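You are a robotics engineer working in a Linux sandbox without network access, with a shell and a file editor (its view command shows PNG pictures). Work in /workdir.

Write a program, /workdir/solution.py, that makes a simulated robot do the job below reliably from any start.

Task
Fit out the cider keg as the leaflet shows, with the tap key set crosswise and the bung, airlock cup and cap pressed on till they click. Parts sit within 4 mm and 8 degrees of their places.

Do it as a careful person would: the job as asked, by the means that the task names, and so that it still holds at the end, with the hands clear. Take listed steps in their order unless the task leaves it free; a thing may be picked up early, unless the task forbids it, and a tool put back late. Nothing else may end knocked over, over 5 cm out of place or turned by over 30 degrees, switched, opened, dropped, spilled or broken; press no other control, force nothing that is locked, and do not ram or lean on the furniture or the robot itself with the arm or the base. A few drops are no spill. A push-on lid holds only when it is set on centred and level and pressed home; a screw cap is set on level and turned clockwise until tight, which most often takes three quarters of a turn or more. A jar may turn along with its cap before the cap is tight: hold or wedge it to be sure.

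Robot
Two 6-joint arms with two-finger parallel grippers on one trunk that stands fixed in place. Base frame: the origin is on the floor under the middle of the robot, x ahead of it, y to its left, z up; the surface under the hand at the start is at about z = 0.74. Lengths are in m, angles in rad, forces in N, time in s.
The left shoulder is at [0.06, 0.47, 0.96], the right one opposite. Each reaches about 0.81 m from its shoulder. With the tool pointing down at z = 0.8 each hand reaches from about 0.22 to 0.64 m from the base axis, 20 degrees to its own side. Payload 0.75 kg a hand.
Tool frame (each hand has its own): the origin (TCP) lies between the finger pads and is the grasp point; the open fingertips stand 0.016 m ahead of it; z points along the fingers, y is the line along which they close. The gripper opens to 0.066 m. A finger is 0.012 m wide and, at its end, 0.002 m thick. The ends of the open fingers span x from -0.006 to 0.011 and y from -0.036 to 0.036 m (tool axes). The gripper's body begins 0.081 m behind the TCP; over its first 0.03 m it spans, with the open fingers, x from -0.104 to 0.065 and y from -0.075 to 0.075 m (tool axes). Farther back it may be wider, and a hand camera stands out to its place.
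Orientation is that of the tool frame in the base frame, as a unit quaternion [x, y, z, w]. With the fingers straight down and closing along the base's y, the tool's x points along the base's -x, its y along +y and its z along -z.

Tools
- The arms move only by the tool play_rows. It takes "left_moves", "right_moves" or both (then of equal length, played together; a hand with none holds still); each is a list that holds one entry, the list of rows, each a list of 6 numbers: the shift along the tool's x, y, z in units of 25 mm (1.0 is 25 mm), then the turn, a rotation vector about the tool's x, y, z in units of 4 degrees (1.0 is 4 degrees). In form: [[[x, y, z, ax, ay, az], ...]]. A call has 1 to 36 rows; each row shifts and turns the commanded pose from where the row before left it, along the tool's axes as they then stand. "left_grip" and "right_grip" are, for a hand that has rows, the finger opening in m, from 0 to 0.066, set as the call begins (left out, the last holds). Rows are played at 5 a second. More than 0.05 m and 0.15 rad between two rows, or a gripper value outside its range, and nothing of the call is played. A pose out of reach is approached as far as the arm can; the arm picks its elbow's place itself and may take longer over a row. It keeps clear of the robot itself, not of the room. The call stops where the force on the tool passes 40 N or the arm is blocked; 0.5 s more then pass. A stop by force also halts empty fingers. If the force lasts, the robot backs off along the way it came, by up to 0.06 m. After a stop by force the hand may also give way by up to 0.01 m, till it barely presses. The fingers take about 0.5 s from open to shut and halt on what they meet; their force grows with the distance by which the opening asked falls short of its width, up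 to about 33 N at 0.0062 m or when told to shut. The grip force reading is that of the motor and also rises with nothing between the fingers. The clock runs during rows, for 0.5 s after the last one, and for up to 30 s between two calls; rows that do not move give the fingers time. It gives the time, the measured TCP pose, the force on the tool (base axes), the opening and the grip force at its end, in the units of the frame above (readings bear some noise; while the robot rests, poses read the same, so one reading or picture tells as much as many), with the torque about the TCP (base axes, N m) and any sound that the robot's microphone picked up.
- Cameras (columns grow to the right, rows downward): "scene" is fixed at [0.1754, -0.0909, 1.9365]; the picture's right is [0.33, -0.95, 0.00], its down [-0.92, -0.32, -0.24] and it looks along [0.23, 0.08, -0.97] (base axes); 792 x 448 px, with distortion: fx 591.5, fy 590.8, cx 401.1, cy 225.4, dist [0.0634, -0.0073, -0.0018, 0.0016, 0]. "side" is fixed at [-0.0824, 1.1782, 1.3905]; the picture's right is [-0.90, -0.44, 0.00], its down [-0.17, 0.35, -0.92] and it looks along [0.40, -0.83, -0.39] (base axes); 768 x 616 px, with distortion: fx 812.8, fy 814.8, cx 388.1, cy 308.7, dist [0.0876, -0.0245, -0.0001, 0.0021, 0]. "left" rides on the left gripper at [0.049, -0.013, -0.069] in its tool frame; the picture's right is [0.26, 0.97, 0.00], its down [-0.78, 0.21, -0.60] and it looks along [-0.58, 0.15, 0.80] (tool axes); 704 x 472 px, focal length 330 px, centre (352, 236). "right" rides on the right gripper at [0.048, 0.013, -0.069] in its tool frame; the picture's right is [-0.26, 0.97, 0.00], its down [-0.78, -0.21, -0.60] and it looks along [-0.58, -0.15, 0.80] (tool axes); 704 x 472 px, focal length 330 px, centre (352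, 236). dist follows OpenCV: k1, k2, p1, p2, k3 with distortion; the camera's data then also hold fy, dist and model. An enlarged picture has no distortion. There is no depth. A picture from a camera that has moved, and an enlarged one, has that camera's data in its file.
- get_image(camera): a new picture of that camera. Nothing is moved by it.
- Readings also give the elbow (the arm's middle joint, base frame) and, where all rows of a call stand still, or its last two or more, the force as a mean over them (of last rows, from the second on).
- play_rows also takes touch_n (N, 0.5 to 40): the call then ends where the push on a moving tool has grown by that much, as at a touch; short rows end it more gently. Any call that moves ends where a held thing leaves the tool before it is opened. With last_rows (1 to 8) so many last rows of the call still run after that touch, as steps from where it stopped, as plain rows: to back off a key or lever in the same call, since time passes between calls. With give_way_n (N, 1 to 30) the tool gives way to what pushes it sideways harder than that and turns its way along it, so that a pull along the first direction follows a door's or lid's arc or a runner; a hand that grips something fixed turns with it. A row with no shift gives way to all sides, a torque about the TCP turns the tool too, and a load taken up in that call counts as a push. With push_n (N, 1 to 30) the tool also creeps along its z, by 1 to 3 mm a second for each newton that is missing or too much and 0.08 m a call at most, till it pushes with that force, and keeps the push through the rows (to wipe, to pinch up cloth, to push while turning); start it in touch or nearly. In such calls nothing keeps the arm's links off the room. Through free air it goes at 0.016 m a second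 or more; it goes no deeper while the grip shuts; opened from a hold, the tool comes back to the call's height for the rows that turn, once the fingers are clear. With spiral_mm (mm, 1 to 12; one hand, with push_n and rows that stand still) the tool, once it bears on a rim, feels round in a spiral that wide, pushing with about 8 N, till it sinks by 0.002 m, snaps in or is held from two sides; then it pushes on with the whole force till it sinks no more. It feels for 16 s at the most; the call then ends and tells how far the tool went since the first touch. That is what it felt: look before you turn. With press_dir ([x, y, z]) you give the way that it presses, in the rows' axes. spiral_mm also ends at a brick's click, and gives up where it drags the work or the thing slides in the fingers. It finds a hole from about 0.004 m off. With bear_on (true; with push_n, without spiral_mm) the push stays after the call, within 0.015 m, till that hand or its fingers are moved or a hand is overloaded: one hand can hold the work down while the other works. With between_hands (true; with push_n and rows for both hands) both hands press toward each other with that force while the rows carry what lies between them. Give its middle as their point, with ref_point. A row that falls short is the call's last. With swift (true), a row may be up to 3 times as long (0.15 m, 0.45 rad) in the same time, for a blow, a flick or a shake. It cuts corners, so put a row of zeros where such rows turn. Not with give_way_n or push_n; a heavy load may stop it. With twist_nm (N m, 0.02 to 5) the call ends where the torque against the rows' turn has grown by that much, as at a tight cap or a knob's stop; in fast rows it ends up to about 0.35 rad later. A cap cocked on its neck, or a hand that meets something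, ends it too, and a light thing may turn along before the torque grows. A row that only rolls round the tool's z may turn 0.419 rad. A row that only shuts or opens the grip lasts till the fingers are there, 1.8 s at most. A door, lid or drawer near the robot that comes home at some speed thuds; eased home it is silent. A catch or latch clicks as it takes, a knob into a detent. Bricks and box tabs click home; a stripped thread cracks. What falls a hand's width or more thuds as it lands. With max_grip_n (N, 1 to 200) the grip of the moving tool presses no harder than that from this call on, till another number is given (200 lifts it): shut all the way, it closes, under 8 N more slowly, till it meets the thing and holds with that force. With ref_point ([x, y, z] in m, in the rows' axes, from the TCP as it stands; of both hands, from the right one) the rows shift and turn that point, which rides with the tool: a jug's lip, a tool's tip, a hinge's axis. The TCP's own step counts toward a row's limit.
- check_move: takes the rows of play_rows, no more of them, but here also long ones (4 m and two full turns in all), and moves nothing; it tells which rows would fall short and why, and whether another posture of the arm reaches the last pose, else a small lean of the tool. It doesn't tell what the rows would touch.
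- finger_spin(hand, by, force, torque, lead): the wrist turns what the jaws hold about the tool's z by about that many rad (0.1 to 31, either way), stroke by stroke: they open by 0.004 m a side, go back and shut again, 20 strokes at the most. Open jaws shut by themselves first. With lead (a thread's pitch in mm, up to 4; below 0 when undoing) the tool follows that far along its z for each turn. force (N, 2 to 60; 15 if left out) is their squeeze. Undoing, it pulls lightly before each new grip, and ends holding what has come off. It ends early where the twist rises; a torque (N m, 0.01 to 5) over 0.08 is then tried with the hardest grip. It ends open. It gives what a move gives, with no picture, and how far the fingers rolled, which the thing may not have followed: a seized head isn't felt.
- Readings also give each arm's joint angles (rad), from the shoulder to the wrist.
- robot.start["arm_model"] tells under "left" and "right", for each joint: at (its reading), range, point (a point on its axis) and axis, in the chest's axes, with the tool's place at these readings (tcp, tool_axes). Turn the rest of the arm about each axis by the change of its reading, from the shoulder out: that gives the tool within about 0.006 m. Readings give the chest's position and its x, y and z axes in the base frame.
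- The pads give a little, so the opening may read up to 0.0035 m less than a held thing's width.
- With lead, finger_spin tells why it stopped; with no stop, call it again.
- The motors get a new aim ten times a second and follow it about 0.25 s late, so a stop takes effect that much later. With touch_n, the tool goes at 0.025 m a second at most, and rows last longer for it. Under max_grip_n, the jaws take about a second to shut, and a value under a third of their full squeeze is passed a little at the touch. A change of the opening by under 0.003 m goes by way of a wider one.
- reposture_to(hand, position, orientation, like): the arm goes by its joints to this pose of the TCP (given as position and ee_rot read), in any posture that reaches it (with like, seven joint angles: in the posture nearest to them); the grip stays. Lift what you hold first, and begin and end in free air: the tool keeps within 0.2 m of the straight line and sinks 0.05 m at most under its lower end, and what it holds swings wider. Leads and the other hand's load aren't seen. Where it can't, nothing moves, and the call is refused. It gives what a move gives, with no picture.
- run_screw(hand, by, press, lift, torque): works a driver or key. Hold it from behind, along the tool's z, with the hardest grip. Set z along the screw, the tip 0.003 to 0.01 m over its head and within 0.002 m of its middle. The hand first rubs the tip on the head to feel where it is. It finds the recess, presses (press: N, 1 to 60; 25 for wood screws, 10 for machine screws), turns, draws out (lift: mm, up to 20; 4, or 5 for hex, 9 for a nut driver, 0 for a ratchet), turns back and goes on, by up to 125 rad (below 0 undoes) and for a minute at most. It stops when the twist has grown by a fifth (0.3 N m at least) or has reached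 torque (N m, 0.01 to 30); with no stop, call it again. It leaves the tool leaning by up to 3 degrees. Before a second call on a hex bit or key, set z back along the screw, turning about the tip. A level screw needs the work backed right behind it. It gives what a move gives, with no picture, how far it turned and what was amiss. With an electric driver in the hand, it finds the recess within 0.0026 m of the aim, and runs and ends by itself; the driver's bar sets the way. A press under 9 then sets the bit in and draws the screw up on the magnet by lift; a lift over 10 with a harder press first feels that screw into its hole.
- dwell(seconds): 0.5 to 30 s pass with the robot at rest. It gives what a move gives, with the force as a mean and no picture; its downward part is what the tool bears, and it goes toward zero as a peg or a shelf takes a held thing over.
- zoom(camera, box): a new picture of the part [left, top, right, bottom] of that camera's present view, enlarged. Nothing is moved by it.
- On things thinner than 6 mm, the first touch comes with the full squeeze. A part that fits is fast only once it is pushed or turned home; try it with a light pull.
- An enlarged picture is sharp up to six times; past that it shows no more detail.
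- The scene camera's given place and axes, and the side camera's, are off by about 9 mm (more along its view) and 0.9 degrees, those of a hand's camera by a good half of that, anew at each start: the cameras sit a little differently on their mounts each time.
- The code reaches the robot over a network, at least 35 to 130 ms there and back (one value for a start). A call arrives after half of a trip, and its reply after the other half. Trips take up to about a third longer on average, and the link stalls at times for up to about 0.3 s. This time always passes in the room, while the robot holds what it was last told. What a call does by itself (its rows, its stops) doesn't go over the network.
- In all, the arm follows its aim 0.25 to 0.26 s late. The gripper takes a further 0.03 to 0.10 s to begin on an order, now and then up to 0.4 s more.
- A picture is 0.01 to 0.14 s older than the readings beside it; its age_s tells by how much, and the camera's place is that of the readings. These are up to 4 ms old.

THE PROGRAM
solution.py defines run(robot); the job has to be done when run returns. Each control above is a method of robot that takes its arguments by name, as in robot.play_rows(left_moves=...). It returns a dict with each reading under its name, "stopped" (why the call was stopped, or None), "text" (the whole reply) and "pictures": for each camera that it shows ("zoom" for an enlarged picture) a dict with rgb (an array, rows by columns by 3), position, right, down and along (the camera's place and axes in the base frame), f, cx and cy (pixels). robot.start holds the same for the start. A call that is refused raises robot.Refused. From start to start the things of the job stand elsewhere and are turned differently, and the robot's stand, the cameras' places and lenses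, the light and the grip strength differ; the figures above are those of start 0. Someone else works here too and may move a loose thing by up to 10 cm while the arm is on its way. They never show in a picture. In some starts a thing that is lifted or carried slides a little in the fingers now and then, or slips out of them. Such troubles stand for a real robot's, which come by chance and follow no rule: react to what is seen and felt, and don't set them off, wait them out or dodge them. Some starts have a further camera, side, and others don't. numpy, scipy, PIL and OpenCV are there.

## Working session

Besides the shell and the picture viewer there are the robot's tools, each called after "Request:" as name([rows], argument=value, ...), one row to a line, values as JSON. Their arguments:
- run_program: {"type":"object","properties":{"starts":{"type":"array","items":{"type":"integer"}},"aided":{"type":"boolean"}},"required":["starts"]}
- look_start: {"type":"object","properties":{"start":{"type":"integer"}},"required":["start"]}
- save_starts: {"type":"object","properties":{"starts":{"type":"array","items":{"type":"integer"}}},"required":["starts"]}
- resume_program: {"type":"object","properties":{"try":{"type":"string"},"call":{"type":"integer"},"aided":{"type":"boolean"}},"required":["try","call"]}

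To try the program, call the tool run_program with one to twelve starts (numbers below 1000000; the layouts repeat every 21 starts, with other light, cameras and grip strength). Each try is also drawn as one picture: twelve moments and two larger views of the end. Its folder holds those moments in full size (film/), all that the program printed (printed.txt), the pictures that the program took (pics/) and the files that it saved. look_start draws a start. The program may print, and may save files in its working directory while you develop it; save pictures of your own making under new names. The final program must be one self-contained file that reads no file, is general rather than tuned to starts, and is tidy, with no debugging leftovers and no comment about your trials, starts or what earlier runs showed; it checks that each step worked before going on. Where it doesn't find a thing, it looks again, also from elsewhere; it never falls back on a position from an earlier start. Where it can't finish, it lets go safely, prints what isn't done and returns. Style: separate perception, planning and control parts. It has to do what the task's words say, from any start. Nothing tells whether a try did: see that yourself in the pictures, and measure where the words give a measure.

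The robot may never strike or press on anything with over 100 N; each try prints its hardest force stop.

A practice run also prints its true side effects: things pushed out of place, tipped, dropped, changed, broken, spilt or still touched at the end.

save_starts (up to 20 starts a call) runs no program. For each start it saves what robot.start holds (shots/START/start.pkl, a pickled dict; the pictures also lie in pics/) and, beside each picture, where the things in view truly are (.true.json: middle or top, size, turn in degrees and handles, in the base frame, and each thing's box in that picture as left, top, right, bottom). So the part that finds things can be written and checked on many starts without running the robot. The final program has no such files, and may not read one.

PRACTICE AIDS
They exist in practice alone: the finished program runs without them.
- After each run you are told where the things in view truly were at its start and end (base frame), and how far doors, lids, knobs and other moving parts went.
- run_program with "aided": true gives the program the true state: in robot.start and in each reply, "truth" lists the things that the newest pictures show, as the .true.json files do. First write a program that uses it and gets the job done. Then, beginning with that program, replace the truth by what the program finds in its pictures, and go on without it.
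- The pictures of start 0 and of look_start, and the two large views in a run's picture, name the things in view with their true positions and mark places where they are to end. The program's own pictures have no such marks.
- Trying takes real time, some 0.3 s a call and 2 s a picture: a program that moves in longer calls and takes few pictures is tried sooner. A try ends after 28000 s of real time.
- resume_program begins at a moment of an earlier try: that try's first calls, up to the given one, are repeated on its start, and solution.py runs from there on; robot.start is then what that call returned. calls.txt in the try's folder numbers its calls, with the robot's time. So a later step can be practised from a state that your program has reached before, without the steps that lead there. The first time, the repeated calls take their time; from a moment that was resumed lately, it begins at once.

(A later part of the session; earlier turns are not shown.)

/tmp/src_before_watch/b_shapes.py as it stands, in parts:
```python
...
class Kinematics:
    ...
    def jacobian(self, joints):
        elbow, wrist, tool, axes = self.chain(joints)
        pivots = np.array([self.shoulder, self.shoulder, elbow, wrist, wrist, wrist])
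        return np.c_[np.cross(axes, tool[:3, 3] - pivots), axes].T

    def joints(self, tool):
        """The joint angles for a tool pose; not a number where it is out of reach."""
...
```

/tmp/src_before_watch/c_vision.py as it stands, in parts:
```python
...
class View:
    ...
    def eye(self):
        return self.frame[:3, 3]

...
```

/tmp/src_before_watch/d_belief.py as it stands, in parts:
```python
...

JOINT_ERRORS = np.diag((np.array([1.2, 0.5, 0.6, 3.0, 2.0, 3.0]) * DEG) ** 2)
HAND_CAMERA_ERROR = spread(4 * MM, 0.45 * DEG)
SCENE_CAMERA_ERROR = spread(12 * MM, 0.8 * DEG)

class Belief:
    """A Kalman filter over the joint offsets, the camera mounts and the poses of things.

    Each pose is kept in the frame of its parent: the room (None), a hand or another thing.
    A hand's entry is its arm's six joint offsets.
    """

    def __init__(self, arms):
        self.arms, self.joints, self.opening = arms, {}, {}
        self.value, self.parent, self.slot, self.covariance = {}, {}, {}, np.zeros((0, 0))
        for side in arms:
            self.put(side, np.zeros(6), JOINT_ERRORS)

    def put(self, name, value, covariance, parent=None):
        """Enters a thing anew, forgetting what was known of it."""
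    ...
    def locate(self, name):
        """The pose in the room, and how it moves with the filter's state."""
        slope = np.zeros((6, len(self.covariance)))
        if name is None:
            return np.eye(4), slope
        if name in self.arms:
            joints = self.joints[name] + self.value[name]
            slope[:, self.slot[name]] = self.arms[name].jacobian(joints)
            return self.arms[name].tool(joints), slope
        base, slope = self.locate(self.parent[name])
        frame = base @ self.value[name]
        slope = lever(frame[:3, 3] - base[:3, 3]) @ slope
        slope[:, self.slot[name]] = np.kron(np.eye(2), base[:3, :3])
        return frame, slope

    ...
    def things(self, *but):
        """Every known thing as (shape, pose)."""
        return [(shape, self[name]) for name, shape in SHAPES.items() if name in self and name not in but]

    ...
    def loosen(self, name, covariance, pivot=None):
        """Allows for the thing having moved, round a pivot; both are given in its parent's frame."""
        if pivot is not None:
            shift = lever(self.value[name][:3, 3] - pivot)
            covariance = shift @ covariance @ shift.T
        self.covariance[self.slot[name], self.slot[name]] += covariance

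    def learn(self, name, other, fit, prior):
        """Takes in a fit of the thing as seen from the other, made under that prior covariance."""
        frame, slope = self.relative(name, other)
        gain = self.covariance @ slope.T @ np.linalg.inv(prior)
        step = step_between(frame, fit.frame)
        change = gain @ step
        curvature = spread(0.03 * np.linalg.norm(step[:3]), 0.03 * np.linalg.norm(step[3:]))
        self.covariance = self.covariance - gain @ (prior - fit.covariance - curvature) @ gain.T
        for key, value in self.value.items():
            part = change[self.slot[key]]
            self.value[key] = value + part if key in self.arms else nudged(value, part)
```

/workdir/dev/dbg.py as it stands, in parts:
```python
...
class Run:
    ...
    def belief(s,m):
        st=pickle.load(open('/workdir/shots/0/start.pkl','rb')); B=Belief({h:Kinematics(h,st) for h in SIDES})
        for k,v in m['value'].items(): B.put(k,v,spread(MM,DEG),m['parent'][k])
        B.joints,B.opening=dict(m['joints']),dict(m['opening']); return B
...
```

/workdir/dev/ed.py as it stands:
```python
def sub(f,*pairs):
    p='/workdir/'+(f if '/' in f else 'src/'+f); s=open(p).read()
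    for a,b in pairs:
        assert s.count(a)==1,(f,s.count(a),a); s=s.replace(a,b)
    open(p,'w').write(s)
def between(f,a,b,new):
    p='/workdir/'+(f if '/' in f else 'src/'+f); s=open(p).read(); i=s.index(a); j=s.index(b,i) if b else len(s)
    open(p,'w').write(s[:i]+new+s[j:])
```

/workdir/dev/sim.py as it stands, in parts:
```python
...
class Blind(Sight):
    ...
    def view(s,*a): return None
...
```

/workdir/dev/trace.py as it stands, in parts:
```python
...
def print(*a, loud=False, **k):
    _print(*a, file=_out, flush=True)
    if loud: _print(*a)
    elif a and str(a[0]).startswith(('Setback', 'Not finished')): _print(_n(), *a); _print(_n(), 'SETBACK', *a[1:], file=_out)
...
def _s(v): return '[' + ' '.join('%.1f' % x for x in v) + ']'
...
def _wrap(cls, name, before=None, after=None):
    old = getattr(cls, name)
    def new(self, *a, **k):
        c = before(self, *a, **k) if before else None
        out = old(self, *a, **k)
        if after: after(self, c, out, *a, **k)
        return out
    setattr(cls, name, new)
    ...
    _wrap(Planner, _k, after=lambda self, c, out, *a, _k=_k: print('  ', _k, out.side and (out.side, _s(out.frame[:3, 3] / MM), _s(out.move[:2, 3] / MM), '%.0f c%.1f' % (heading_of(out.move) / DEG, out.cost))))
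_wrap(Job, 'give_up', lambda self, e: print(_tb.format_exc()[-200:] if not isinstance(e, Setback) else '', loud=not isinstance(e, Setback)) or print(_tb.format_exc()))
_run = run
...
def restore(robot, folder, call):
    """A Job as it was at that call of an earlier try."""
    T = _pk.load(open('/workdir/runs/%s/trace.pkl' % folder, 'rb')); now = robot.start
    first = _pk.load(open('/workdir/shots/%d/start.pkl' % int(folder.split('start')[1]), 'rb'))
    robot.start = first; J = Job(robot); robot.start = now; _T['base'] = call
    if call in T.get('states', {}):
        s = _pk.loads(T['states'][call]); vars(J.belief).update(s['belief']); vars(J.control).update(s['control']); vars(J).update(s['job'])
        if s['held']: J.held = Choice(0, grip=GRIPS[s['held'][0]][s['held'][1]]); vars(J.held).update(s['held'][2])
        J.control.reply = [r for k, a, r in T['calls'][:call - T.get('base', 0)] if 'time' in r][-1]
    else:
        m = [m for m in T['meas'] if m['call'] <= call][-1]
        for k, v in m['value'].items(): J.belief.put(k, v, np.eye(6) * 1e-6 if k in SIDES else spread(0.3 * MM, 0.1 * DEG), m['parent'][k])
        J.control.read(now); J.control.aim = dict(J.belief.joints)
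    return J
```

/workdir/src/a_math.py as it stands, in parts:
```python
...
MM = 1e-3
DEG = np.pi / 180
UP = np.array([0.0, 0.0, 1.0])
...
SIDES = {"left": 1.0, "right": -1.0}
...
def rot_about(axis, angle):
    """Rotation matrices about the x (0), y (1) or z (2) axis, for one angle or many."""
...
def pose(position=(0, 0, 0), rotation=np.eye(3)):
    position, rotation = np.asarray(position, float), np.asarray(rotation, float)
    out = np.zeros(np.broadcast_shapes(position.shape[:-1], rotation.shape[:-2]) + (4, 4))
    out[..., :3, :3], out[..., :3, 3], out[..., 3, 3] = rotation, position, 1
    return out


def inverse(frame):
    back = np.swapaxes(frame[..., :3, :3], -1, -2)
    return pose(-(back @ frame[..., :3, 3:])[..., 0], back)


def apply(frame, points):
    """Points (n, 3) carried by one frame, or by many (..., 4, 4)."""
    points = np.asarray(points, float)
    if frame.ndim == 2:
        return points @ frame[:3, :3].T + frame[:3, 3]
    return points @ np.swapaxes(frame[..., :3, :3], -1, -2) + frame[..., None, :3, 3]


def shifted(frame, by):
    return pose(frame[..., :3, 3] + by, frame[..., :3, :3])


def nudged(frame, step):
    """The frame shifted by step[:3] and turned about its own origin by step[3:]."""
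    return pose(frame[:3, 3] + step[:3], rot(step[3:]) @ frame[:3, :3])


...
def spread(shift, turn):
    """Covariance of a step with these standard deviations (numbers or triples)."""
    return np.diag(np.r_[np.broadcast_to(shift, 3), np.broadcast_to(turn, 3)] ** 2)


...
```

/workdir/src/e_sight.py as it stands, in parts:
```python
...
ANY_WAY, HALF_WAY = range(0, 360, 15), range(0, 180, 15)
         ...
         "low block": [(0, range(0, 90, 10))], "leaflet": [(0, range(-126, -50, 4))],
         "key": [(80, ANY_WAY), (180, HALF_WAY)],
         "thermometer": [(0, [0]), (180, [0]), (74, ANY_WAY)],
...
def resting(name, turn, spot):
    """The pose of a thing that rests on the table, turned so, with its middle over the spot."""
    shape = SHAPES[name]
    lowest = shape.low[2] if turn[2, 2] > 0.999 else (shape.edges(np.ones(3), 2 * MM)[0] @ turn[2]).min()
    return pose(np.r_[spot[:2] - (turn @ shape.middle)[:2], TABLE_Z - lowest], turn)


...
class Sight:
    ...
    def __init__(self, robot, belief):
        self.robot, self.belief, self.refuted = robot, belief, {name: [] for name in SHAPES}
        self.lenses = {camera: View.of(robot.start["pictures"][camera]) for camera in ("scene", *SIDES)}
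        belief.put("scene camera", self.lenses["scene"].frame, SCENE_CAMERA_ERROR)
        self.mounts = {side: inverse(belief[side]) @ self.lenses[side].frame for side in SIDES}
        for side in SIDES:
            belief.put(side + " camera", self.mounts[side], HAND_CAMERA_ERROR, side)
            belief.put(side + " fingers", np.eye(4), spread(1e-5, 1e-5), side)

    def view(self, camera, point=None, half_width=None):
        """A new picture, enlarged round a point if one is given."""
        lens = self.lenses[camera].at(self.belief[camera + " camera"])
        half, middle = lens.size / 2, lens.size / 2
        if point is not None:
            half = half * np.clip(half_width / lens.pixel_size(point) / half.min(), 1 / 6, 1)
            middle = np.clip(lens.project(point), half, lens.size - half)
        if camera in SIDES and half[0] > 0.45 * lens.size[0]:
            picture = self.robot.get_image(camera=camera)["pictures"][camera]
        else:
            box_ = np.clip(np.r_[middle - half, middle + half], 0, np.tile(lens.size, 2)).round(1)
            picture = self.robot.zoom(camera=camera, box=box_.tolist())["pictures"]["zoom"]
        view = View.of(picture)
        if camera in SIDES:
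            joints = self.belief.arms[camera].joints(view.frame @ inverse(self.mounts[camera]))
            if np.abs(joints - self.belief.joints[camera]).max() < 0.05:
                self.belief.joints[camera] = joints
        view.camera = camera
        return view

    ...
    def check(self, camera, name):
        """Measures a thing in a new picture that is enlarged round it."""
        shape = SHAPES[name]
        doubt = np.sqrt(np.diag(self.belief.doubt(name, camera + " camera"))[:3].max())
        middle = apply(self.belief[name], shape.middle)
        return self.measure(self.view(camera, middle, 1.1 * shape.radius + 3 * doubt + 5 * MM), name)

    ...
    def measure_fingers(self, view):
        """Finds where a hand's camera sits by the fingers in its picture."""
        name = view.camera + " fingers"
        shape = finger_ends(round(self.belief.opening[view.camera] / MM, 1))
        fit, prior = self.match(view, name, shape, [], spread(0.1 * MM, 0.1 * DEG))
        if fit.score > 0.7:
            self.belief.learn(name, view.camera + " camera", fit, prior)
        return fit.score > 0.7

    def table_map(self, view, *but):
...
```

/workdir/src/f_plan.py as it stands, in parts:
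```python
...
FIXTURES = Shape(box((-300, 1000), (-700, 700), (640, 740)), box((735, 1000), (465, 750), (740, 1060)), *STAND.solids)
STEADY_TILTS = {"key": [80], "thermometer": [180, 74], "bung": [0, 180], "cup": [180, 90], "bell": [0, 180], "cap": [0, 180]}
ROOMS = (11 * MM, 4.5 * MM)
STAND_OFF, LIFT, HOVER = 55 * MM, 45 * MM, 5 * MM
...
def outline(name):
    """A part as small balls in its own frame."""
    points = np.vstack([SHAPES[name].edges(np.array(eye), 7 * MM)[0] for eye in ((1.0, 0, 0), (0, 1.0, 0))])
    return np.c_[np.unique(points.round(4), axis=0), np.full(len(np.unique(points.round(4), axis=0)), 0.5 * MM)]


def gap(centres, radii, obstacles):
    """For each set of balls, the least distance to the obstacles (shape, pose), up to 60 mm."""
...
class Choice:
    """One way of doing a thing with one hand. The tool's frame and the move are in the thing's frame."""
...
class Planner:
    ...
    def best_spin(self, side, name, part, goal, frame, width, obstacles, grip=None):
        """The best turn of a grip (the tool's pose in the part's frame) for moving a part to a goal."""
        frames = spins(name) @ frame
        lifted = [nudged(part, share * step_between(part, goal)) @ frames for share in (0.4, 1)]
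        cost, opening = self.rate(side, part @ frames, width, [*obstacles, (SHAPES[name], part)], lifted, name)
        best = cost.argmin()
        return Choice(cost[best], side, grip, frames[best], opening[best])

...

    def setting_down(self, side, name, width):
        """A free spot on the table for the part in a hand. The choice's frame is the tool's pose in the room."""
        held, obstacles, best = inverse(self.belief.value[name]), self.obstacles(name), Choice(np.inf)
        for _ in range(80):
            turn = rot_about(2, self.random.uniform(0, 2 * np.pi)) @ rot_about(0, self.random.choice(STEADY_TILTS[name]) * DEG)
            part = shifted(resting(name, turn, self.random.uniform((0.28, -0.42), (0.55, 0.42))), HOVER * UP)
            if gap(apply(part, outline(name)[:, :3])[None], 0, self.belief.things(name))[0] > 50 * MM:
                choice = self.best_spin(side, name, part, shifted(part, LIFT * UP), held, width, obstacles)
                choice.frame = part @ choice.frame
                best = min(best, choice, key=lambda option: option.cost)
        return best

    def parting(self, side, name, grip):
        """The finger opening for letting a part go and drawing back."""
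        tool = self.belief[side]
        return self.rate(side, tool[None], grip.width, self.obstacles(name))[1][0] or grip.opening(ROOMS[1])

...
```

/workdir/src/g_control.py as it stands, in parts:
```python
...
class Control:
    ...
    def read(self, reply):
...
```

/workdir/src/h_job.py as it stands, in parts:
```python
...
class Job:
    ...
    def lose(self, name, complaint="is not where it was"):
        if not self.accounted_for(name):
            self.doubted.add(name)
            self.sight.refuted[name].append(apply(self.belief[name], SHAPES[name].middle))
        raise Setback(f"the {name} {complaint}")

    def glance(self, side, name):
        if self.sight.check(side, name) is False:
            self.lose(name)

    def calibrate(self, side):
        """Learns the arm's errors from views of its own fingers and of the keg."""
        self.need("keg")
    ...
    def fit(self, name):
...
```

```bash
cd /workdir; cp -r src /tmp/src_043; cat > /tmp/e1.py <<'EOF'
exec(open('/workdir/dev/ed.py').read())
sub('src/d_belief.py',
('''JOINT_ERRORS = np.diag((np.array([1.2, 0.5, 0.6, 3.0, 2.0, 3.0]) * DEG) ** 2)
HAND_CAMERA_ERROR = spread(4 * MM, 0.45 * DEG)
''','''JOINT_ERRORS = np.diag((np.array([1.5, 0.5, 0.6, 3.0, 2.0, 3.0]) * DEG) ** 2)
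SHOULDER_ERROR = spread((9 * MM, 3 * MM, 1.5 * MM), 0)
HAND_CAMERA_ERROR = spread(4.5 * MM, 0.45 * DEG)
'''),
('''"""A Kalman filter over the joint offsets, the camera mounts and the poses of things.
''','''"""A Kalman filter over the arms' errors, the camera mounts and the poses of things.
'''),
('''        for side in arms:
            self.put(side, np.zeros(6), JOINT_ERRORS)
''','''        for side, arm in arms.items():
            self.put(side, np.zeros(6), JOINT_ERRORS)
            self.put(side + " shoulder", pose(arm.shoulder), SHOULDER_ERROR)
'''),
('''            slope[:, self.slot[name]] = self.arms[name].jacobian(joints)
''','''            slope[:, self.slot[name]] = self.arms[name].jacobian(joints)
            slope[:, self.slot[name + " shoulder"]] = np.eye(6)
'''),
('''            self.value[key] = value + part if key in self.arms else nudged(value, part)
''','''            self.value[key] = value + part if key in self.arms else nudged(value, part)
        for side, arm in self.arms.items():
            arm.shoulder = self.value[side + " shoulder"][:3, 3]
'''))
sub('src/e_sight.py',
('''        self.mounts = {side: inverse(belief[side]) @ self.lenses[side].frame for side in SIDES}
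''','''        self.mounts = {side: inverse(belief[side]) @ self.lenses[side].frame for side in SIDES}
        self.arms_as_read = copy.deepcopy(belief.arms)
'''),
('''joints = self.belief.arms[camera].joints(view.frame''','''joints = self.arms_as_read[camera].joints(view.frame'''),
('''        if fit.score > 0.7:
            self.belief.learn(name, view.camera + " camera", fit, prior)
        return fit.score > 0.7
''','''        if fit.score > 0.6:
            self.belief.learn(name, view.camera + " camera", fit, prior)
'''))
EOF
python3 /tmp/e1.py; cat dev/ed.py dev/dbg.py dev/ctx.sh dev/build.sh; grep -n "arms\|value" dev/fake.py dev/sim.py dev/bench.py | head -30
```

```text
def sub(f,*pairs):
    p='/workdir/'+(f if '/' in f else 'src/'+f); s=open(p).read()
    for a,b in pairs:
        assert s.count(a)==1,(f,s.count(a),a); s=s.replace(a,b)
    open(p,'w').write(s)
def between(f,a,b,new):
    p='/workdir/'+(f if '/' in f else 'src/'+f); s=open(p).read(); i=s.index(a); j=s.index(b,i) if b else len(s)
    open(p,'w').write(s[:i]+new+s[j:])
import sys,pickle,glob,time,json
sys.path.insert(0,'/workdir/dev')
from sheet import sheet
for f in sorted(glob.glob('/workdir/src/*.py')): exec(compile(open(f).read(),f,'exec'),globals())
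np.set_printoptions(precision=2,suppress=True,linewidth=200)
def draw(view,items,scale=1,gamma=0.8):
    im=(255*(np.clip(view.rgb,0,255)/255.)**gamma).astype(np.uint8)
    if scale!=1: im=cv2.resize(im,None,fx=scale,fy=scale,interpolation=cv2.INTER_CUBIC)
    for shape,frame,covers,col in items:
        px=view.pixel_size(apply(frame,shape.middle))
        P,_=visible_edges(view,shape,frame,covers,max(4*px/scale,0.0004))
        for u in (view.project(apply(frame,P))+.5)*scale-.5: cv2.circle(im,tuple(int(round(x*16)) for x in u),12,col,-1,cv2.LINE_AA,4)
    return im
def tool_of(r,h): return pose(r[h+'_position'],Rotation.from_quat(r[h+'_ee_rot']).as_matrix())
def keg_true(t):
    a=t['yaw']*DEG; c=np.array(t['centre'])-0.02725*np.array([np.cos(a),np.sin(a),0]); c[2]=0.74
    return pose(c,rot_about(2,a))
NAMES={'keg':'oak keg','key':'tap key','thermometer':'dial thermometer','bell':'airlock bell','bung':'bored bung','cup':'airlock cup','cap':'airlock cap','low block':'low fitting block','tall block':'tall fitting block','leaflet':'leaflet'}
def true_pose(n,t):
    if n=='keg': return keg_true(t)
    R=rot_about(2,t['yaw']*DEG)@rot_about(0,t.get('tilt',0)*DEG)
    return pose(np.array(t['centre'])-R@SHAPES[n].middle,R)
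def scene_data(s): return pickle.load(open(glob.glob(f'/workdir/runs/0[01][09]_start{s}/data.pkl')[0],'rb'))
def crop(view,T,shape,half=0.05,size=200,items=None):
    a,_=view.aimed(apply(T,shape.middle),half,2*half/size); return draw(a,items if items is not None else [(shape,T,[],(0,255,0))],1)
class Run:
    def __init__(s,name):
        s.dir=glob.glob(f'/workdir/runs/*{name}')[-1]; s.T=pickle.load(open(s.dir+'/trace.pkl','rb')); s.n=int(s.dir.split('start')[-1])
    def view(s,call):
        k,a,rec=s.T['calls'][call-1]; c,p=next(iter(rec['pictures'].items()))
        f=glob.glob(f'{s.dir}/pics/{call:03d}_*.png')+glob.glob(f'{s.dir}/pics/{call+1:03d}_*.png')[:0]
        f=s.files()[sum(len(r[2]['pictures']) for r in s.T['calls'][:call-1])]
        v=View.of(dict(p,rgb=cv2.imread(f)[...,::-1])); v.camera=a['camera']; return v
    def files(s): return [f for f in sorted(glob.glob(s.dir+'/pics/*.png'),key=lambda f:int(f.split('/')[-1].split('_')[0])) if not f.split('/')[-1].startswith('000')]
    def meas(s,call,name=None): return [m for m in s.T['meas'] if m['call']==call and name in (None,m['name'])]
    def belief(s,m):
        st=pickle.load(open('/workdir/shots/0/start.pkl','rb')); B=Belief({h:Kinematics(h,st) for h in SIDES})
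        for k,v in m['value'].items(): B.put(k,v,spread(MM,DEG),m['parent'][k])
        B.joints,B.opening=dict(m['joints']),dict(m['opening']); return B
    def pic(s,call,name=None,half=None,size=400,plain=False):
        v=s.view(call); ms=[m for m in s.meas(call) if m['name'] in SHAPES]
        if not ms: return v.rgb.astype(np.uint8)
        v=v.at(ms[-1]['cam']); fix=lambda m:ms[-1]['cam']@inverse(m['cam'])@m['frame']
        items=[] if plain else [(SHAPES[m['name']],fix(m),[],(0,255,0) if m['score']>least_score(m['name']) else (255,0,255)) for m in ms]
        if name is None: return draw(v,items)
        m=[m for m in ms if m['name']==name][-1]
        return crop(v,fix(m),SHAPES[name],half or SHAPES[name].radius*1.2,size,items)
def save(ims,cols=3,f='/tmp/o.png'):
    H=max(i.shape[0] for i in ims); W=max(i.shape[1] for i in ims); rows=-(-len(ims)//cols); out=np.zeros((rows*H,cols*W,3),np.uint8)
    for k,i in enumerate(ims): out[k//cols*H:k//cols*H+i.shape[0],k%cols*W:k%cols*W+i.shape[1]]=i
    cv2.imwrite(f,out[...,::-1])
START0=pickle.load(open('/workdir/shots/0/start.pkl','rb'))
def joint_log(R,side):
    """per play_rows call: integrated command (up to the unknown start), joints, torques"""
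    A=Kinematics(side,START0); C=None; out=[]
    for i,(k,a,r) in enumerate(R.T['calls']):
        if k not in('play_rows','dwell'): continue
        rows=a.get(side+'_moves',[[]])[0]
        if C is None: C=np.eye(4)
        Cs=[]
        for w in rows: w=np.array(w); C=C@pose(w[:3]*0.025,rot(w[3:]*4*DEG)); Cs.append(C)
        q=np.array(r[side+'_joint angles'])[MOVING_JOINTS]
        out.append(dict(call=i+1,C=C,Cs=Cs,q=q,t=r['time'],tau=A.jacobian(q).T@np.r_[r[side+'_contact_force'],r[side+'_moment']],n=len(rows),stopped=r['stopped']))
    return A,out
#!/bin/bash
# ctx.sh run pattern before after
grep -B${3:-8} -A${4:-2} -E "$2" /workdir/runs/$1/log.txt | grep -v "^Setback" | cut -c1-${5:-125}
#!/bin/bash
# build.sh [final]
cd /workdir
if [ "$1" = final ]; then cat src/*.py > solution.py; else cat src/*.py dev/trace.py $@ > solution.py; fi
python -m py_compile solution.py && wc -l solution.py
dev/fake.py:13:    R=FakeScene(n); arms={h:Kinematics(h,R.start) for h in SIDES}; B=Belief(arms)
dev/sim.py:6:        s.belief.joints[side]=path[-1]-s.belief.value[side]; s.n+=1
dev/sim.py:47:                for side in SIDES: B.joints[side]=B.arms[side].joints(pose((0.25,0.62*SIDES[side],1.08),leaning(0.6*SIDES[side],0)))
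dev/bench.py:39:            keep=dict(B.value); cov=B.covariance.copy(); B.drop(name); table=S.table_map(view,name); false=0
dev/bench.py:43:            B.value=keep; B.covariance=cov
```

```bash
cd /workdir; grep -n "SETBACK\|t=[0-9]* [A-Z]" runs/043_start76/log.txt | head -60; grep -n "fingers" runs/043_start*/log.txt
```

```text
1:#0 t=0 SURVEY
15:#13 t=9 CALIBRATE left
28:#25 t=50 CALIBRATE right
41:#37 t=81 SEARCH_BY_HAND
42:#37 t=81 FIT key
43:#37 t=81 PICK key
44:#37 t=81 TURN_KEY
60:#51 t=115 GRASP key L x-15 z40 w12 p40 o34 c11.3
75:#65 t=136 PASS_OVER key
78:#67 t=142 GRASP key R x-15 z40 w12 p60 o34 c3.9
83:#70 SETBACK the key is not where it was
84:#70 t=148 GET_CLEAR
86:#71 t=150 SURVEY
98:#83 t=161 SEARCH_BY_HAND
99:#83 t=161 FIT key
100:#83 t=161 PASS_OVER key
103:#85 t=170 GRASP key R x-15 z40 w12 p60 o34 c3.9
108:#88 SETBACK the key is not where it was
109:#88 t=176 GET_CLEAR
111:#89 t=177 SURVEY
123:#101 t=189 SEARCH_BY_HAND
124:#101 t=189 FIT key
125:#101 t=189 PASS_OVER key
128:#103 t=197 GRASP key R x-15 z40 w12 p70 o34 c4.0
133:#106 SETBACK the key is not where it was
134:#106 t=203 GET_CLEAR
136:#107 t=205 SURVEY
148:#119 t=215 SET_DOWN
150:#119 SETBACK there is no room to put the key down
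151:#119 t=215 GET_CLEAR
153:#120 t=218 SURVEY
163:#130 t=218 SEARCH_BY_HAND
164:#130 t=218 FIT key
165:#130 t=218 PASS_OVER key
168:#132 t=229 GRASP key R x-15 z40 w12 p60 o34 c3.9
175:#137 SETBACK the key is not where it was
176:#137 t=239 GET_CLEAR
178:#138 t=240 SURVEY
190:#150 t=255 SEARCH_BY_HAND
191:#150 t=255 FIT key
192:#150 t=255 PASS_OVER key
195:#152 t=263 GRASP key R x0 z11 w14 p-135 o36 c17.6
200:#155 SETBACK the key is not where it was
201:#155 t=272 GET_CLEAR
203:#156 t=273 SURVEY
215:#168 t=286 SET_DOWN
217:#168 SETBACK there is no room to put the key down
218:#168 t=286 GET_CLEAR
220:#169 t=288 SURVEY
230:#179 t=288 SEARCH_BY_HAND
231:#179 t=288 FIT key
232:#179 t=288 PASS_OVER key
235:#181 t=297 GRASP key R x0 z11 w14 p115 o36 c17.5
240:#184 SETBACK the key is not where it was
253:#184 t=303 GIVE_UP
254:#184 t=303 GET_CLEAR
256:#185 t=304 SET_DOWN
257:#185 t=304 GET_CLEAR
259:#186 t=306 SET_DOWN
260:#186 t=306 GET_CLEAR
runs/043_start63/log.txt:16:   #14 see l/left fingers 0.99 n40 d[-1.1 -0.8 -6.4][-0.1 -0.2 -0.1] sd[4.0 4.0 4.0]
runs/043_start63/log.txt:29:   #26 see r/right fingers 0.99 n40 d[0.5 2.8 -7.3][0.5 0.1 -0.5] sd[4.0 4.0 4.0]
runs/043_start65/log.txt:17:   #14 see l/left fingers 0.99 n40 d[2.9 -2.1 -3.4][0.0 0.5 -0.2] sd[4.0 4.0 4.0]
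runs/043_start65/log.txt:30:   #26 see r/right fingers 0.97 n40 d[-0.4 2.9 1.0][0.1 0.2 -0.1] sd[4.0 4.0 4.0]
runs/043_start67/log.txt:16:   #14 see l/left fingers 0.99 n42 d[-4.8 1.7 1.2][-0.1 0.5 0.0] sd[4.0 4.0 4.0]
runs/043_start67/log.txt:29:   #26 see r/right fingers 0.97 n41 d[-3.6 -0.3 -1.1][-0.0 -0.1 0.1] sd[4.0 4.0 4.0]
runs/043_start68/log.txt:16:   #14 see l/left fingers 0.99 n40 d[1.0 4.7 -5.6][-0.1 -0.1 0.2] sd[4.0 4.0 4.0]
runs/043_start68/log.txt:29:   #26 see r/right fingers 0.97 n41 d[1.7 -0.0 0.2][-0.2 -0.1 -0.5] sd[4.0 4.0 4.0]
runs/043_start69/log.txt:16:   #14 see l/left fingers 0.69 n42 d[-8.0 -8.9 2.3][0.2 0.6 0.7] sd[4.0 4.0 4.0]
runs/043_start69/log.txt:29:   #26 see r/right fingers 0.99 n44 d[-5.1 3.5 2.7][0.4 -0.0 -0.1] sd[4.0 4.0 4.0]
runs/043_start71/log.txt:16:   #14 see l/left fingers 0.99 n42 d[0.3 -1.7 6.2][0.0 -0.3 0.4] sd[4.0 4.0 4.0]
runs/043_start71/log.txt:29:   #26 see r/right fingers 0.96 n43 d[-6.0 3.3 4.8][0.1 -0.4 -0.2] sd[4.0 4.0 4.0]
runs/043_start72/log.txt:16:   #14 see l/left fingers 0.99 n42 d[-3.3 0.0 0.3][-0.2 0.1 0.4] sd[4.0 4.0 4.0]
runs/043_start72/log.txt:29:   #26 see r/right fingers 0.99 n40 d[2.6 -0.6 -2.2][0.0 -0.2 -0.1] sd[4.0 4.0 4.0]
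runs/043_start74/log.txt:17:   #14 see l/left fingers 0.99 n41 d[-0.3 -2.0 -0.9][0.2 0.0 0.0] sd[4.0 4.0 4.0]
runs/043_start74/log.txt:30:   #26 see r/right fingers 0.98 n42 d[-0.3 0.0 4.3][0.2 1.0 0.0] sd[4.0 4.0 4.0]
runs/043_start76/log.txt:16:   #14 see l/left fingers 1.00 n41 d[-3.3 1.0 -1.5][0.0 -0.0 0.0] sd[4.0 4.0 4.0]
runs/043_start76/log.txt:29:   #26 see r/right fingers 0.79 n44 d[2.3 -3.4 3.6][-0.1 0.1 0.6] sd[4.0 4.0 4.0]
runs/043_start78/log.txt:16:   #14 see l/left fingers 0.99 n42 d[-0.4 1.9 1.7][0.1 -0.1 0.1] sd[4.0 4.0 4.0]
runs/043_start78/log.txt:29:   #26 see r/right fingers 0.99 n43 d[-3.7 -1.8 4.9][-0.1 0.1 -0.0] sd[4.0 4.0 4.0]
runs/043_start80/log.txt:16:   #14 see l/left fingers 0.99 n39 d[8.4 -6.6 -0.2][-0.1 -0.2 -0.1] sd[4.0 4.0 4.0]
runs/043_start80/log.txt:29:   #26 see r/right fingers 0.98 n42 d[-4.7 -0.6 1.3][0.0 0.4 -0.3] sd[4.0 4.0 4.0]
runs/043_start82/log.txt:16:   #14 see l/left fingers 0.99 n40 d[4.1 0.6 -2.9][0.2 -0.4 -0.0] sd[4.0 4.0 4.0]
runs/043_start82/log.txt:29:   #26 see r/right fingers 0.99 n42 d[-1.8 -0.1 2.4][-0.3 -0.1 -0.1] sd[4.0 4.0 4.0]
```

```bash
cd /workdir; cat > /tmp/e2.py <<'EOF'
exec(open('/workdir/dev/ed.py').read())
between('f_plan.py','    def setting_down(','    def parting(','''    def setting_down(self, side, name, width):
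        """A free spot on the table for the part in a hand. The choice's frame is the tool's pose in the room."""
        held, obstacles, best = inverse(self.belief.value[name]), self.obstacles(name), Choice(np.inf)
        draw = self.random.uniform
        for tilts in (STEADY_TILTS[name], range(0, 181, 20)):
            for tilt in self.random.choice(tilts, 80) if best.side is None else ():
                turn = rot_about(2, draw(0, 2 * np.pi)) @ rot_about(0, tilt * DEG)
                part = shifted(resting(name, turn, draw((0.28, -0.42), (0.55, 0.42))), 0.6 * HOVER * UP)
                if gap(apply(part, outline(name)[:, :3])[None], 0, self.belief.things(name))[0] > 50 * MM:
                    choice = self.best_spin(side, name, part, shifted(part, LIFT * UP), held, width, obstacles)
                    choice.frame = part @ choice.frame
                    best = min(best, choice, key=lambda option: option.cost)
        return best

''')
sub('f_plan.py',('''STEADY_TILTS = {"key": [80], "thermometer": [180, 74], "bung": [0, 180], "cup": [180, 90], "bell": [0, 180], "cap": [0, 180]}
''','''STEADY_TILTS = {"key": [0, 80], "thermometer": [180, 74], "bung": [0, 180], "cup": [180, 90],
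                "bell": [0, 180], "cap": [0, 180]}
'''))
sub('e_sight.py',('"key": [(80, ANY_WAY), (180, HALF_WAY)],','"key": [(0, HALF_WAY), (80, ANY_WAY), (180, HALF_WAY)],'))
sub('h_job.py',('''    def glance(self, side, name):
        if self.sight.check(side, name) is False:
            self.lose(name)
''','''    def glance(self, side, name):
        if self.sight.check(side, name) is False:
            self.belief.loosen(side, 0.04 * JOINT_ERRORS)
            if self.sight.check(side, name) is False:
                self.lose(name)
'''))
sub('dev/dbg.py',("        B.joints,B.opening=dict(m['joints']),dict(m['opening']); return B","        for h in SIDES: B.arms[h].shoulder=B.value[h+' shoulder'][:3,3]\n        B.joints,B.opening=dict(m['joints']),dict(m['opening']); return B"))
sub('dev/trace.py',("        J.control.read(now); J.control.aim = dict(J.belief.joints)\n","        J.control.read(now); J.control.aim = dict(J.belief.joints)\n    for h in SIDES: J.belief.arms[h].shoulder = J.belief.value[h + ' shoulder'][:3, 3]\n"),
 ("_wrap(Job, 'give_up',","_wrap(Job, 'calibrate', after=lambda self, c, out, side: print('   cal', side, 'shoulder', _s((self.belief.arms[side].shoulder - self.sight.arms_as_read[side].shoulder) / MM), 'joints', _s(self.belief.value[side] / DEG)))\n_wrap(Job, 'give_up',"))
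EOF
python3 /tmp/e2.py && dev/build.sh; grep -n "SETBACK\|t=[0-9]* [A-Z]" runs/043_start71/log.txt | cut -c1-70 | awk '{printf "%s | ", $0} END {print ""}'
```

```text
2367 solution.py
1:#0 t=0 SURVEY | 15:#13 t=9 CALIBRATE left | 28:#25 t=46 CALIBRATE right | 41:#37 t=76 SEARCH_BY_HAND | 42:#37 t=76 FIT key | 43:#37 t=76 PICK key | 44:#37 t=76 TURN_KEY | 46:#37 t=76 GRASP key L x15 z40 w12 p-30 o34 c12.2 | 59:#49 t=99 PASS_OVER key | 62:#52 t=113 GRASP key R x-15 z40 w12 p40 o34 c3.8 | 76:#65 t=132 INSERT key o21 c2.8 | 91:#74 t=153 WATCH left key | 99:#77 t=159 WATCH left key | 107:#80 t=163 ENTER right key | 134:#96 t=179 SURVEY | 147:#109 t=192 FIT thermometer | 148:#109 t=192 PICK thermometer | 149:#109 t=192 GRASP thermometer L x0 z25 w6 p155 o28 c7.5 | 161:#120 t=215 PASS_OVER thermometer | 164:#122 t=221 GRASP thermometer R x0 z70 w40 p45 o62 c0.4 | 177:#134 t=238 INSERT thermometer o62 c0.3 | 190:#142 t=256 WATCH left thermometer | 198:#145 t=261 WATCH left thermometer | 206:#148 t=267 ENTER right thermometer | 233:#164 t=284 SURVEY | 246:#177 t=296 FIT bung | 247:#177 t=296 PICK bung | 248:#177 t=296 GRASP bung L x0 z30 w36 p40 o58 c0.6 | 263:#191 t=318 INSERT bung o58 c0.3 | 280:#201 t=334 WATCH right bung | 288:#204 t=340 ENTER left bung | 311:#218 t=355 SURVEY | 323:#230 t=367 FIT cup | 324:#230 t=367 PICK cup | 325:#230 t=367 GRASP cup R x0 z58 w36 p40 o58 c0.5 | 338:#242 t=386 INSERT cup o58 c0.1 | 355:#249 t=398 WATCH left cup | 365:#252 t=404 ENTER right cup | 384:#259 SETBACK the cup is stuck | 385:#259 t=409 GET_CLEAR | 389:#262 t=415 SURVEY | 400:#273 t=426 SEARCH_BY_HAND | 401:#273 t=426 FIT cup | 402:#273 t=426 INSERT cup o58 c0.1 | 421:#280 SETBACK the cup is not where it was | 422:#280 t=438 GET_CLEAR | 425:#282 t=441 SURVEY | 435:#292 t=447 SEARCH_BY_HAND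 | 436:#292 t=447 FIT cup | 437:#292 t=447 INSERT cup o58 c0.2 | 449:#297 t=458 WATCH left cup | 459:#300 t=464 ENTER right cup | 486:#311 t=473 TAP cup | 505:#322 t=492 PRESS bung | 529:#337 t=511 SURVEY | 539:#347 t=517 FIT bell | 540:#347 t=517 PICK bell | 541:#347 t=517 GRASP bell R x0 z41 w22 p45 o44 c0.8 | 553:#358 t=534 INSERT bell o44 c0.4 | 568:#366 t=547 WATCH left bell | 578:#369 t=552 ENTER right bell | 605:#380 t=562 SURVEY | 616:#391 t=573 FIT cap | 617:#391 t=573 PICK cap | 618:#391 t=573 GRASP cap R x0 z17 w42 p40 o64 c0.9 | 623:#394 SETBACK the cap is not where it was | 624:#394 t=580 GET_CLEAR | 627:#396 t=582 SURVEY | 637:#406 t=587 SEARCH_BY_HAND | 638:#406 t=587 FIT cap | 639:#406 t=587 PICK cap | 640:#406 t=587 GRASP cap R x0 z17 w42 p40 o64 c0.8 | 647:#411 SETBACK the cap is not where it was | 648:#411 t=598 GET_CLEAR | 651:#413 t=600 SURVEY | 661:#423 t=605 SEARCH_BY_HAND | 662:#423 t=605 FIT cap | 663:#423 t=605 PICK cap | 664:#423 t=605 GRASP cap R x0 z17 w42 p45 o64 c0.8 | 676:#434 t=624 INSERT cap o64 c0.1 | 696:#442 t=637 WATCH left cap | 706:#445 t=643 ENTER right cap | 718:#451 t=649 TAP cap | 740:#465 t=672 PRESS bung | 759:#476 SETBACK the right hand is held up | 760:#476 t=686 GET_CLEAR | 766:#481 t=693 SURVEY | 774:#489 t=698 SEARCH_BY_HAND | 775:#489 t=698 PRESS bung | 798:#504 t=722 SURVEY | 
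```

Request:
run_program(starts=[76])

```text
start 76: the program ran to its end; ended at 571 s after 364 calls; force stops 0; side effects: none; picture: runs/044_start76/film.png
truly, at the start (base frame, m): oak keg middle [0.587, -0.047, 0.831], turned -87.0 degrees; tap key middle [0.633, 0.181, 0.811], turned -91.0 degrees; dial thermometer middle [0.43, 0.421, 0.778], turned -91.0 degrees; airlock bell middle [0.455, -0.353, 0.763], turned -5.0 degrees; bored bung middle [0.313, 0.032, 0.755], turned 154.0 degrees; airlock cup middle [0.466, -0.068, 0.779], turned -3.0 degrees; airlock cap middle [0.45, -0.225, 0.753], turned 49.0 degrees; low fitting block middle [0.59, -0.25, 0.754], turned -90.0 degrees; tall fitting block middle [0.634, 0.214, 0.776], turned -91.0 degrees
truly, at the end (base frame, m): oak keg middle [0.587, -0.047, 0.831], turned -87.0 degrees; tap key middle [0.443, 0.157, 0.763], turned 31.0 degrees; dial thermometer middle [0.43, 0.421, 0.778], turned -91.0 degrees; airlock bell middle [0.455, -0.353, 0.763], turned -5.0 degrees; bored bung middle [0.313, 0.032, 0.755], turned 154.0 degrees; airlock cup middle [0.466, -0.068, 0.779], turned -3.0 degrees; airlock cap middle [0.45, -0.225, 0.753], turned 49.0 degrees
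#75 Setback: the fingers missed the key
#102 Setback: the fingers missed the key
#128 Setback: the fingers missed the key
#179 Setback: the fingers missed the key
#222 Setback: the fingers missed the key
#250 Setback: the fingers missed the key
#311 Setback: the fingers missed the key
#338 Setback: the fingers missed the key
#364 Not finished (too many setbacks): the key is not fitted; the thermometer is not fitted; the bung is not fitted; the cup is not fitted; the bell is not fitted; the cap is not fitted
real 445 s cpu 35 s calls 364 pics 181
```

```bash
cd /workdir; sed -n 15,100p runs/044_start76/log.txt | cut -c1-130
```

```text
#13 t=9 CALIBRATE left
   #14 see l/left fingers 1.00 n41 d[-3.3 1.0 -1.5][0.0 -0.0 0.0] sd[4.5 4.5 4.5]
   #15 move l 615mm short[0.6 -3.6 2.5][-0.0 -0.6 -0.4] F[-7.5 8.1 -1.3]
   #16 see l/keg 0.91 n156 d[7.1 20.7 -8.1][3.9 -1.4 -1.3] sd[26.8 25.7 12.0]
   #17 move l 201mm short[-0.4 1.5 0.1][0.2 -0.4 0.3] F[-0.2 9.8 1.2]
   #18 see l/keg 0.88 n170 d[1.2 -2.9 5.1][-0.8 -0.6 -0.1] sd[3.5 8.0 9.0]
   #19 move l 339mm short[0.9 -1.3 -6.9][0.0 1.1 0.2] F[6.6 -3.7 -0.5]
   #20 see l/keg 0.87 n191 d[-3.6 -0.7 0.2][-0.1 0.2 -0.2] sd[2.6 2.7 1.8]
   #21 move l 90mm short[0.2 -0.0 1.2][-0.2 0.2 -0.0] F[9.7 -2.9 -0.7]
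   #22 see l/keg 0.86 n188 d[1.3 1.6 -0.8][0.0 0.1 0.0] sd[1.5 1.6 1.8]
   #23 move l 189mm short[-0.5 0.0 -1.3][0.5 -0.9 -0.3] F[3.5 -8.2 -1.1]
   #24 see l/keg 0.88 n184 d[-0.2 -0.3 0.1][-0.0 -0.0 0.0] sd[1.3 1.3 1.4]
   #25 move l 532mm short[-0.0 2.2 -1.1][-0.4 0.1 0.2] F[0.4 -0.5 -5.5]
   cal left shoulder [-0.3 0.0 0.2] joints [-0.5 -0.2 0.0 3.6 -1.6 0.2]
#25 t=48 CALIBRATE right
   #26 see r/right fingers 0.79 n43 d[2.3 -3.5 3.5][-0.1 0.2 0.6] sd[4.5 4.5 4.5]
   #27 move r 548mm short[0.1 2.1 0.6][0.4 -0.2 0.0] F[-9.9 -10.1 -6.6]
   #28 see r/keg 0.75 n208 d[35.0 6.8 -9.6][-2.3 -3.0 -0.1] sd[30.0 30.2 11.8]
   #29 move r 158mm short[-0.0 -0.8 1.0][-0.2 0.2 0.0] F[9.9 2.2 1.3]
   #30 see r/keg 0.73 n202 d[1.2 14.3 11.1][0.6 -0.2 0.7] sd[7.1 6.9 6.3]
   #31 move r 229mm short[-0.4 -1.3 0.4][-0.4 -0.5 0.1] F[-4.8 -9.9 -4.2]
   #32 see r/keg 0.88 n183 d[5.1 -4.5 2.2][-0.0 -0.6 -0.2] sd[3.0 3.2 2.3]
   #33 move r 121mm short[-0.3 0.8 -1.0][-0.1 0.2 0.2] F[2.6 8.8 0.8]
   #34 see r/keg 0.81 n193 d[-1.8 6.7 2.6][0.2 -0.4 0.3] sd[1.8 2.0 1.9]
   #35 move r 257mm short[-0.9 1.1 1.6][0.3 0.1 0.2] F[-14.9 -6.4 -6.9]
   #36 see r/keg 0.65 n189 d[-5.0 1.9 -0.7][-0.1 0.1 -0.2] sd[1.5 1.7 1.4]
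   #37 move r 500mm short[-0.1 0.2 -1.9][0.0 0.1 -0.4] F[6.7 -3.6 3.9]
   cal right shoulder [-9.6 -7.0 1.9] joints [-2.0 -1.2 -0.1 4.1 0.4 -1.6]
#37 t=79 SEARCH_BY_HAND
#37 t=79 FIT key
#37 t=79 PICK key
#37 t=79 TURN_KEY
   key_turning ('left', '[0.0 1.1 48.6]', '[0.0 0.0]', '25 c12.3')
   #38 grip l 66 -> 65.9 F0
   #39 move l 572mm short[-0.8 -2.4 0.2][-0.1 -0.2 0.0] F[-10.5 7.3 -1.1]
   #40 see l/key 0.76 n66 d[3.6 -1.6 -0.5][-0.2 -0.1 -0.0] sd[1.8 1.5 1.4]
   #41 move l 57mm short[-0.1 1.6 -0.8][0.2 0.2 -0.0] F[-9.6 6.7 0.5]
   #42 see l/key 0.80 n66 d[0.2 -0.1 0.6][0.0 -0.1 0.2] sd[0.7 0.6 0.7]
   #43 move l 37mm short[0.3 -0.4 0.4][-0.1 -0.3 -0.1] F[-13.7 7.6 1.6]
   #44 see l/key 0.84 n69 d[0.0 -0.1 0.7][0.1 -0.0 0.1] sd[0.6 0.6 0.5]
   #45 move l 21mm short[0.3 0.8 0.3][-0.1 -0.2 -0.0] F[-13.5 8.0 0.7]
   #46 grip l 0 -> 42.9 F33
   #47 move l 0mm short[-0.7 -0.2 -0.2][0.2 0.3 0.1] F[-16.9 14.6 0.1]
   #48 push l relax moved[-0.4 -1.1 0.6][0.0 0.0 0.0] F[1.2 -1.0 -0.7] lead[-2.0 -2.0 6.0 0.0 -5.0 0.0]
   #49 grip l 66 -> 65.9 F0
   #50 move l 55mm short[-0.4 0.2 -2.2][0.4 0.2 0.0] F[13.8 -10.4 -2.3]
   #51 see l/key 0.81 n66 d[1.3 0.8 -0.1][0.1 0.0 -0.2] sd[1.2 1.1 0.5]
#51 t=110 GRASP key L x-15 z40 w12 p40 o34 c11.3
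   #52 grip l 34 -> 33.9 F0
   #53 move l 99mm short[0.7 -2.0 0.7][-0.5 0.4 -0.2] F[-11.6 3.3 0.1]
   #54 see l/key 0.69 n85 d[-1.4 -2.8 0.8][-0.1 0.0 -0.1] sd[0.9 0.9 0.8]
   #55 move l 57mm short[0.2 0.8 -0.5][0.1 -0.2 -0.0] F[-12.3 3.0 0.9]
   #56 see l/key 0.84 n67 d[-0.3 -0.9 0.2][0.0 -0.1 0.1] sd[0.6 0.6 0.6]
   #57 move l 36mm short[-0.3 1.0 1.3][0.0 -0.3 0.3] F[-13.7 4.8 2.5]
   #58 see l/key 0.84 n69 d[-0.1 -1.0 0.6][-0.1 0.0 0.0] sd[0.5 0.6 0.5]
   #59 move l 20mm short[0.1 0.8 -0.4][-0.0 -0.1 -0.0] F[-12.6 4.4 3.2]
   #60 grip l 0 -> 10.9 F33
   #61 move l 69mm short[0.3 -0.1 -0.3][0.0 0.5 0.2] F[-2.6 -0.2 -6.3]
   #62 see l/key 0.75 n51 d[0.7 -0.6 0.1][-2.1 -0.9 0.1] sd[1.4 1.9 1.2]
#62 t=127 PASS_OVER key
   #63 move l 399mm short[-0.5 0.8 -0.0][-0.0 0.0 -0.4] F[-8.8 7.7 1.0]
   #64 push l relax moved[-0.9 -0.6 0.3][0.1 -0.1 -0.2] F[-5.6 4.8 -3.0] lead[-2.0 0.0 3.0 3.0 0.0 -3.0]
#64 t=133 GRASP key R x-15 z40 w12 p60 o34 c4.1
   #65 grip r 34 -> 33.9 F0
   #66 move r 556mm short[-2.7 0.8 0.2][0.1 -0.1 0.2] F[-9.4 -12.4 -10.0]
   #67 see r/key 0.32 n100 d[-10.4 5.6 -6.2][4.3 -3.7 -2.1] sd[1.9 2.6 3.0]
   #68 see r/key 0.72 n99 d[-10.7 6.0 -8.1][3.4 -2.7 -0.9] sd[4.3 3.9 3.4]
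   #69 move r 64mm short[0.9 -0.5 -1.9][-0.1 0.3 -0.3] F[8.9 12.2 6.0]
   #70 see r/key 0.76 n73 d[0.7 1.2 2.1][-0.5 0.0 0.1] sd[0.8 0.9 1.1]
   #71 move r 35mm short[-0.5 0.1 0.4][-0.0 0.0 0.0] F[2.6 2.0 3.7]
   #72 see r/key 0.73 n78 d[-0.5 0.3 0.7][-0.3 0.1 0.0] sd[0.6 0.6 0.7]
   #73 move r 19mm short[-1.1 0.3 0.6][0.3 -0.3 -0.1] F[1.7 2.2 4.9]
   #74 move r 1mm short[0.3 -0.3 -0.5][0.0 0.2 0.3] F[7.6 11.8 3.8]
   #75 grip r 0 -> 19.5 F33
Setback: the fingers missed the key
#75 SETBACK the fingers missed the key
#75 t=154 GET_CLEAR
   #76 grip r 28 -> 28.5 F0
   #77 move r 30mm short[0.0 0.8 -0.2][-0.1 0.3 0.1] F[-0.9 -2.1 -6.7]
   #78 move r 30mm short[-0.0 0.7 -0.0][-0.2 -0.0 0.1] F[-0.3 -0.7 -5.8]
#78 t=159 SURVEY
   #79 move l 639mm short[-0.5 0.4 -0.1][0.2 -0.0 0.3] F[6.6 4.2 3.9]
   #80 move r 562mm short[-0.6 -0.5 1.8][-0.2 0.0 -0.2] F[6.9 -3.8 2.9]
   #82 see s/keg 0.90 n195 d[0.1 -0.2 0.9][0.1 0.1 -0.1] sd[0.8 0.8 1.2]
   #83 see s/leaflet 0.92 n71 d[0.2 0.2 0.5][-0.0 -0.3 0.0] sd[0.9 0.8 1.4]
   #84 see s/tall block 0.90 n132 d[0.6 -0.2 -0.6][0.1 0.2 0.4] sd[0.6 0.6 1.2]
```

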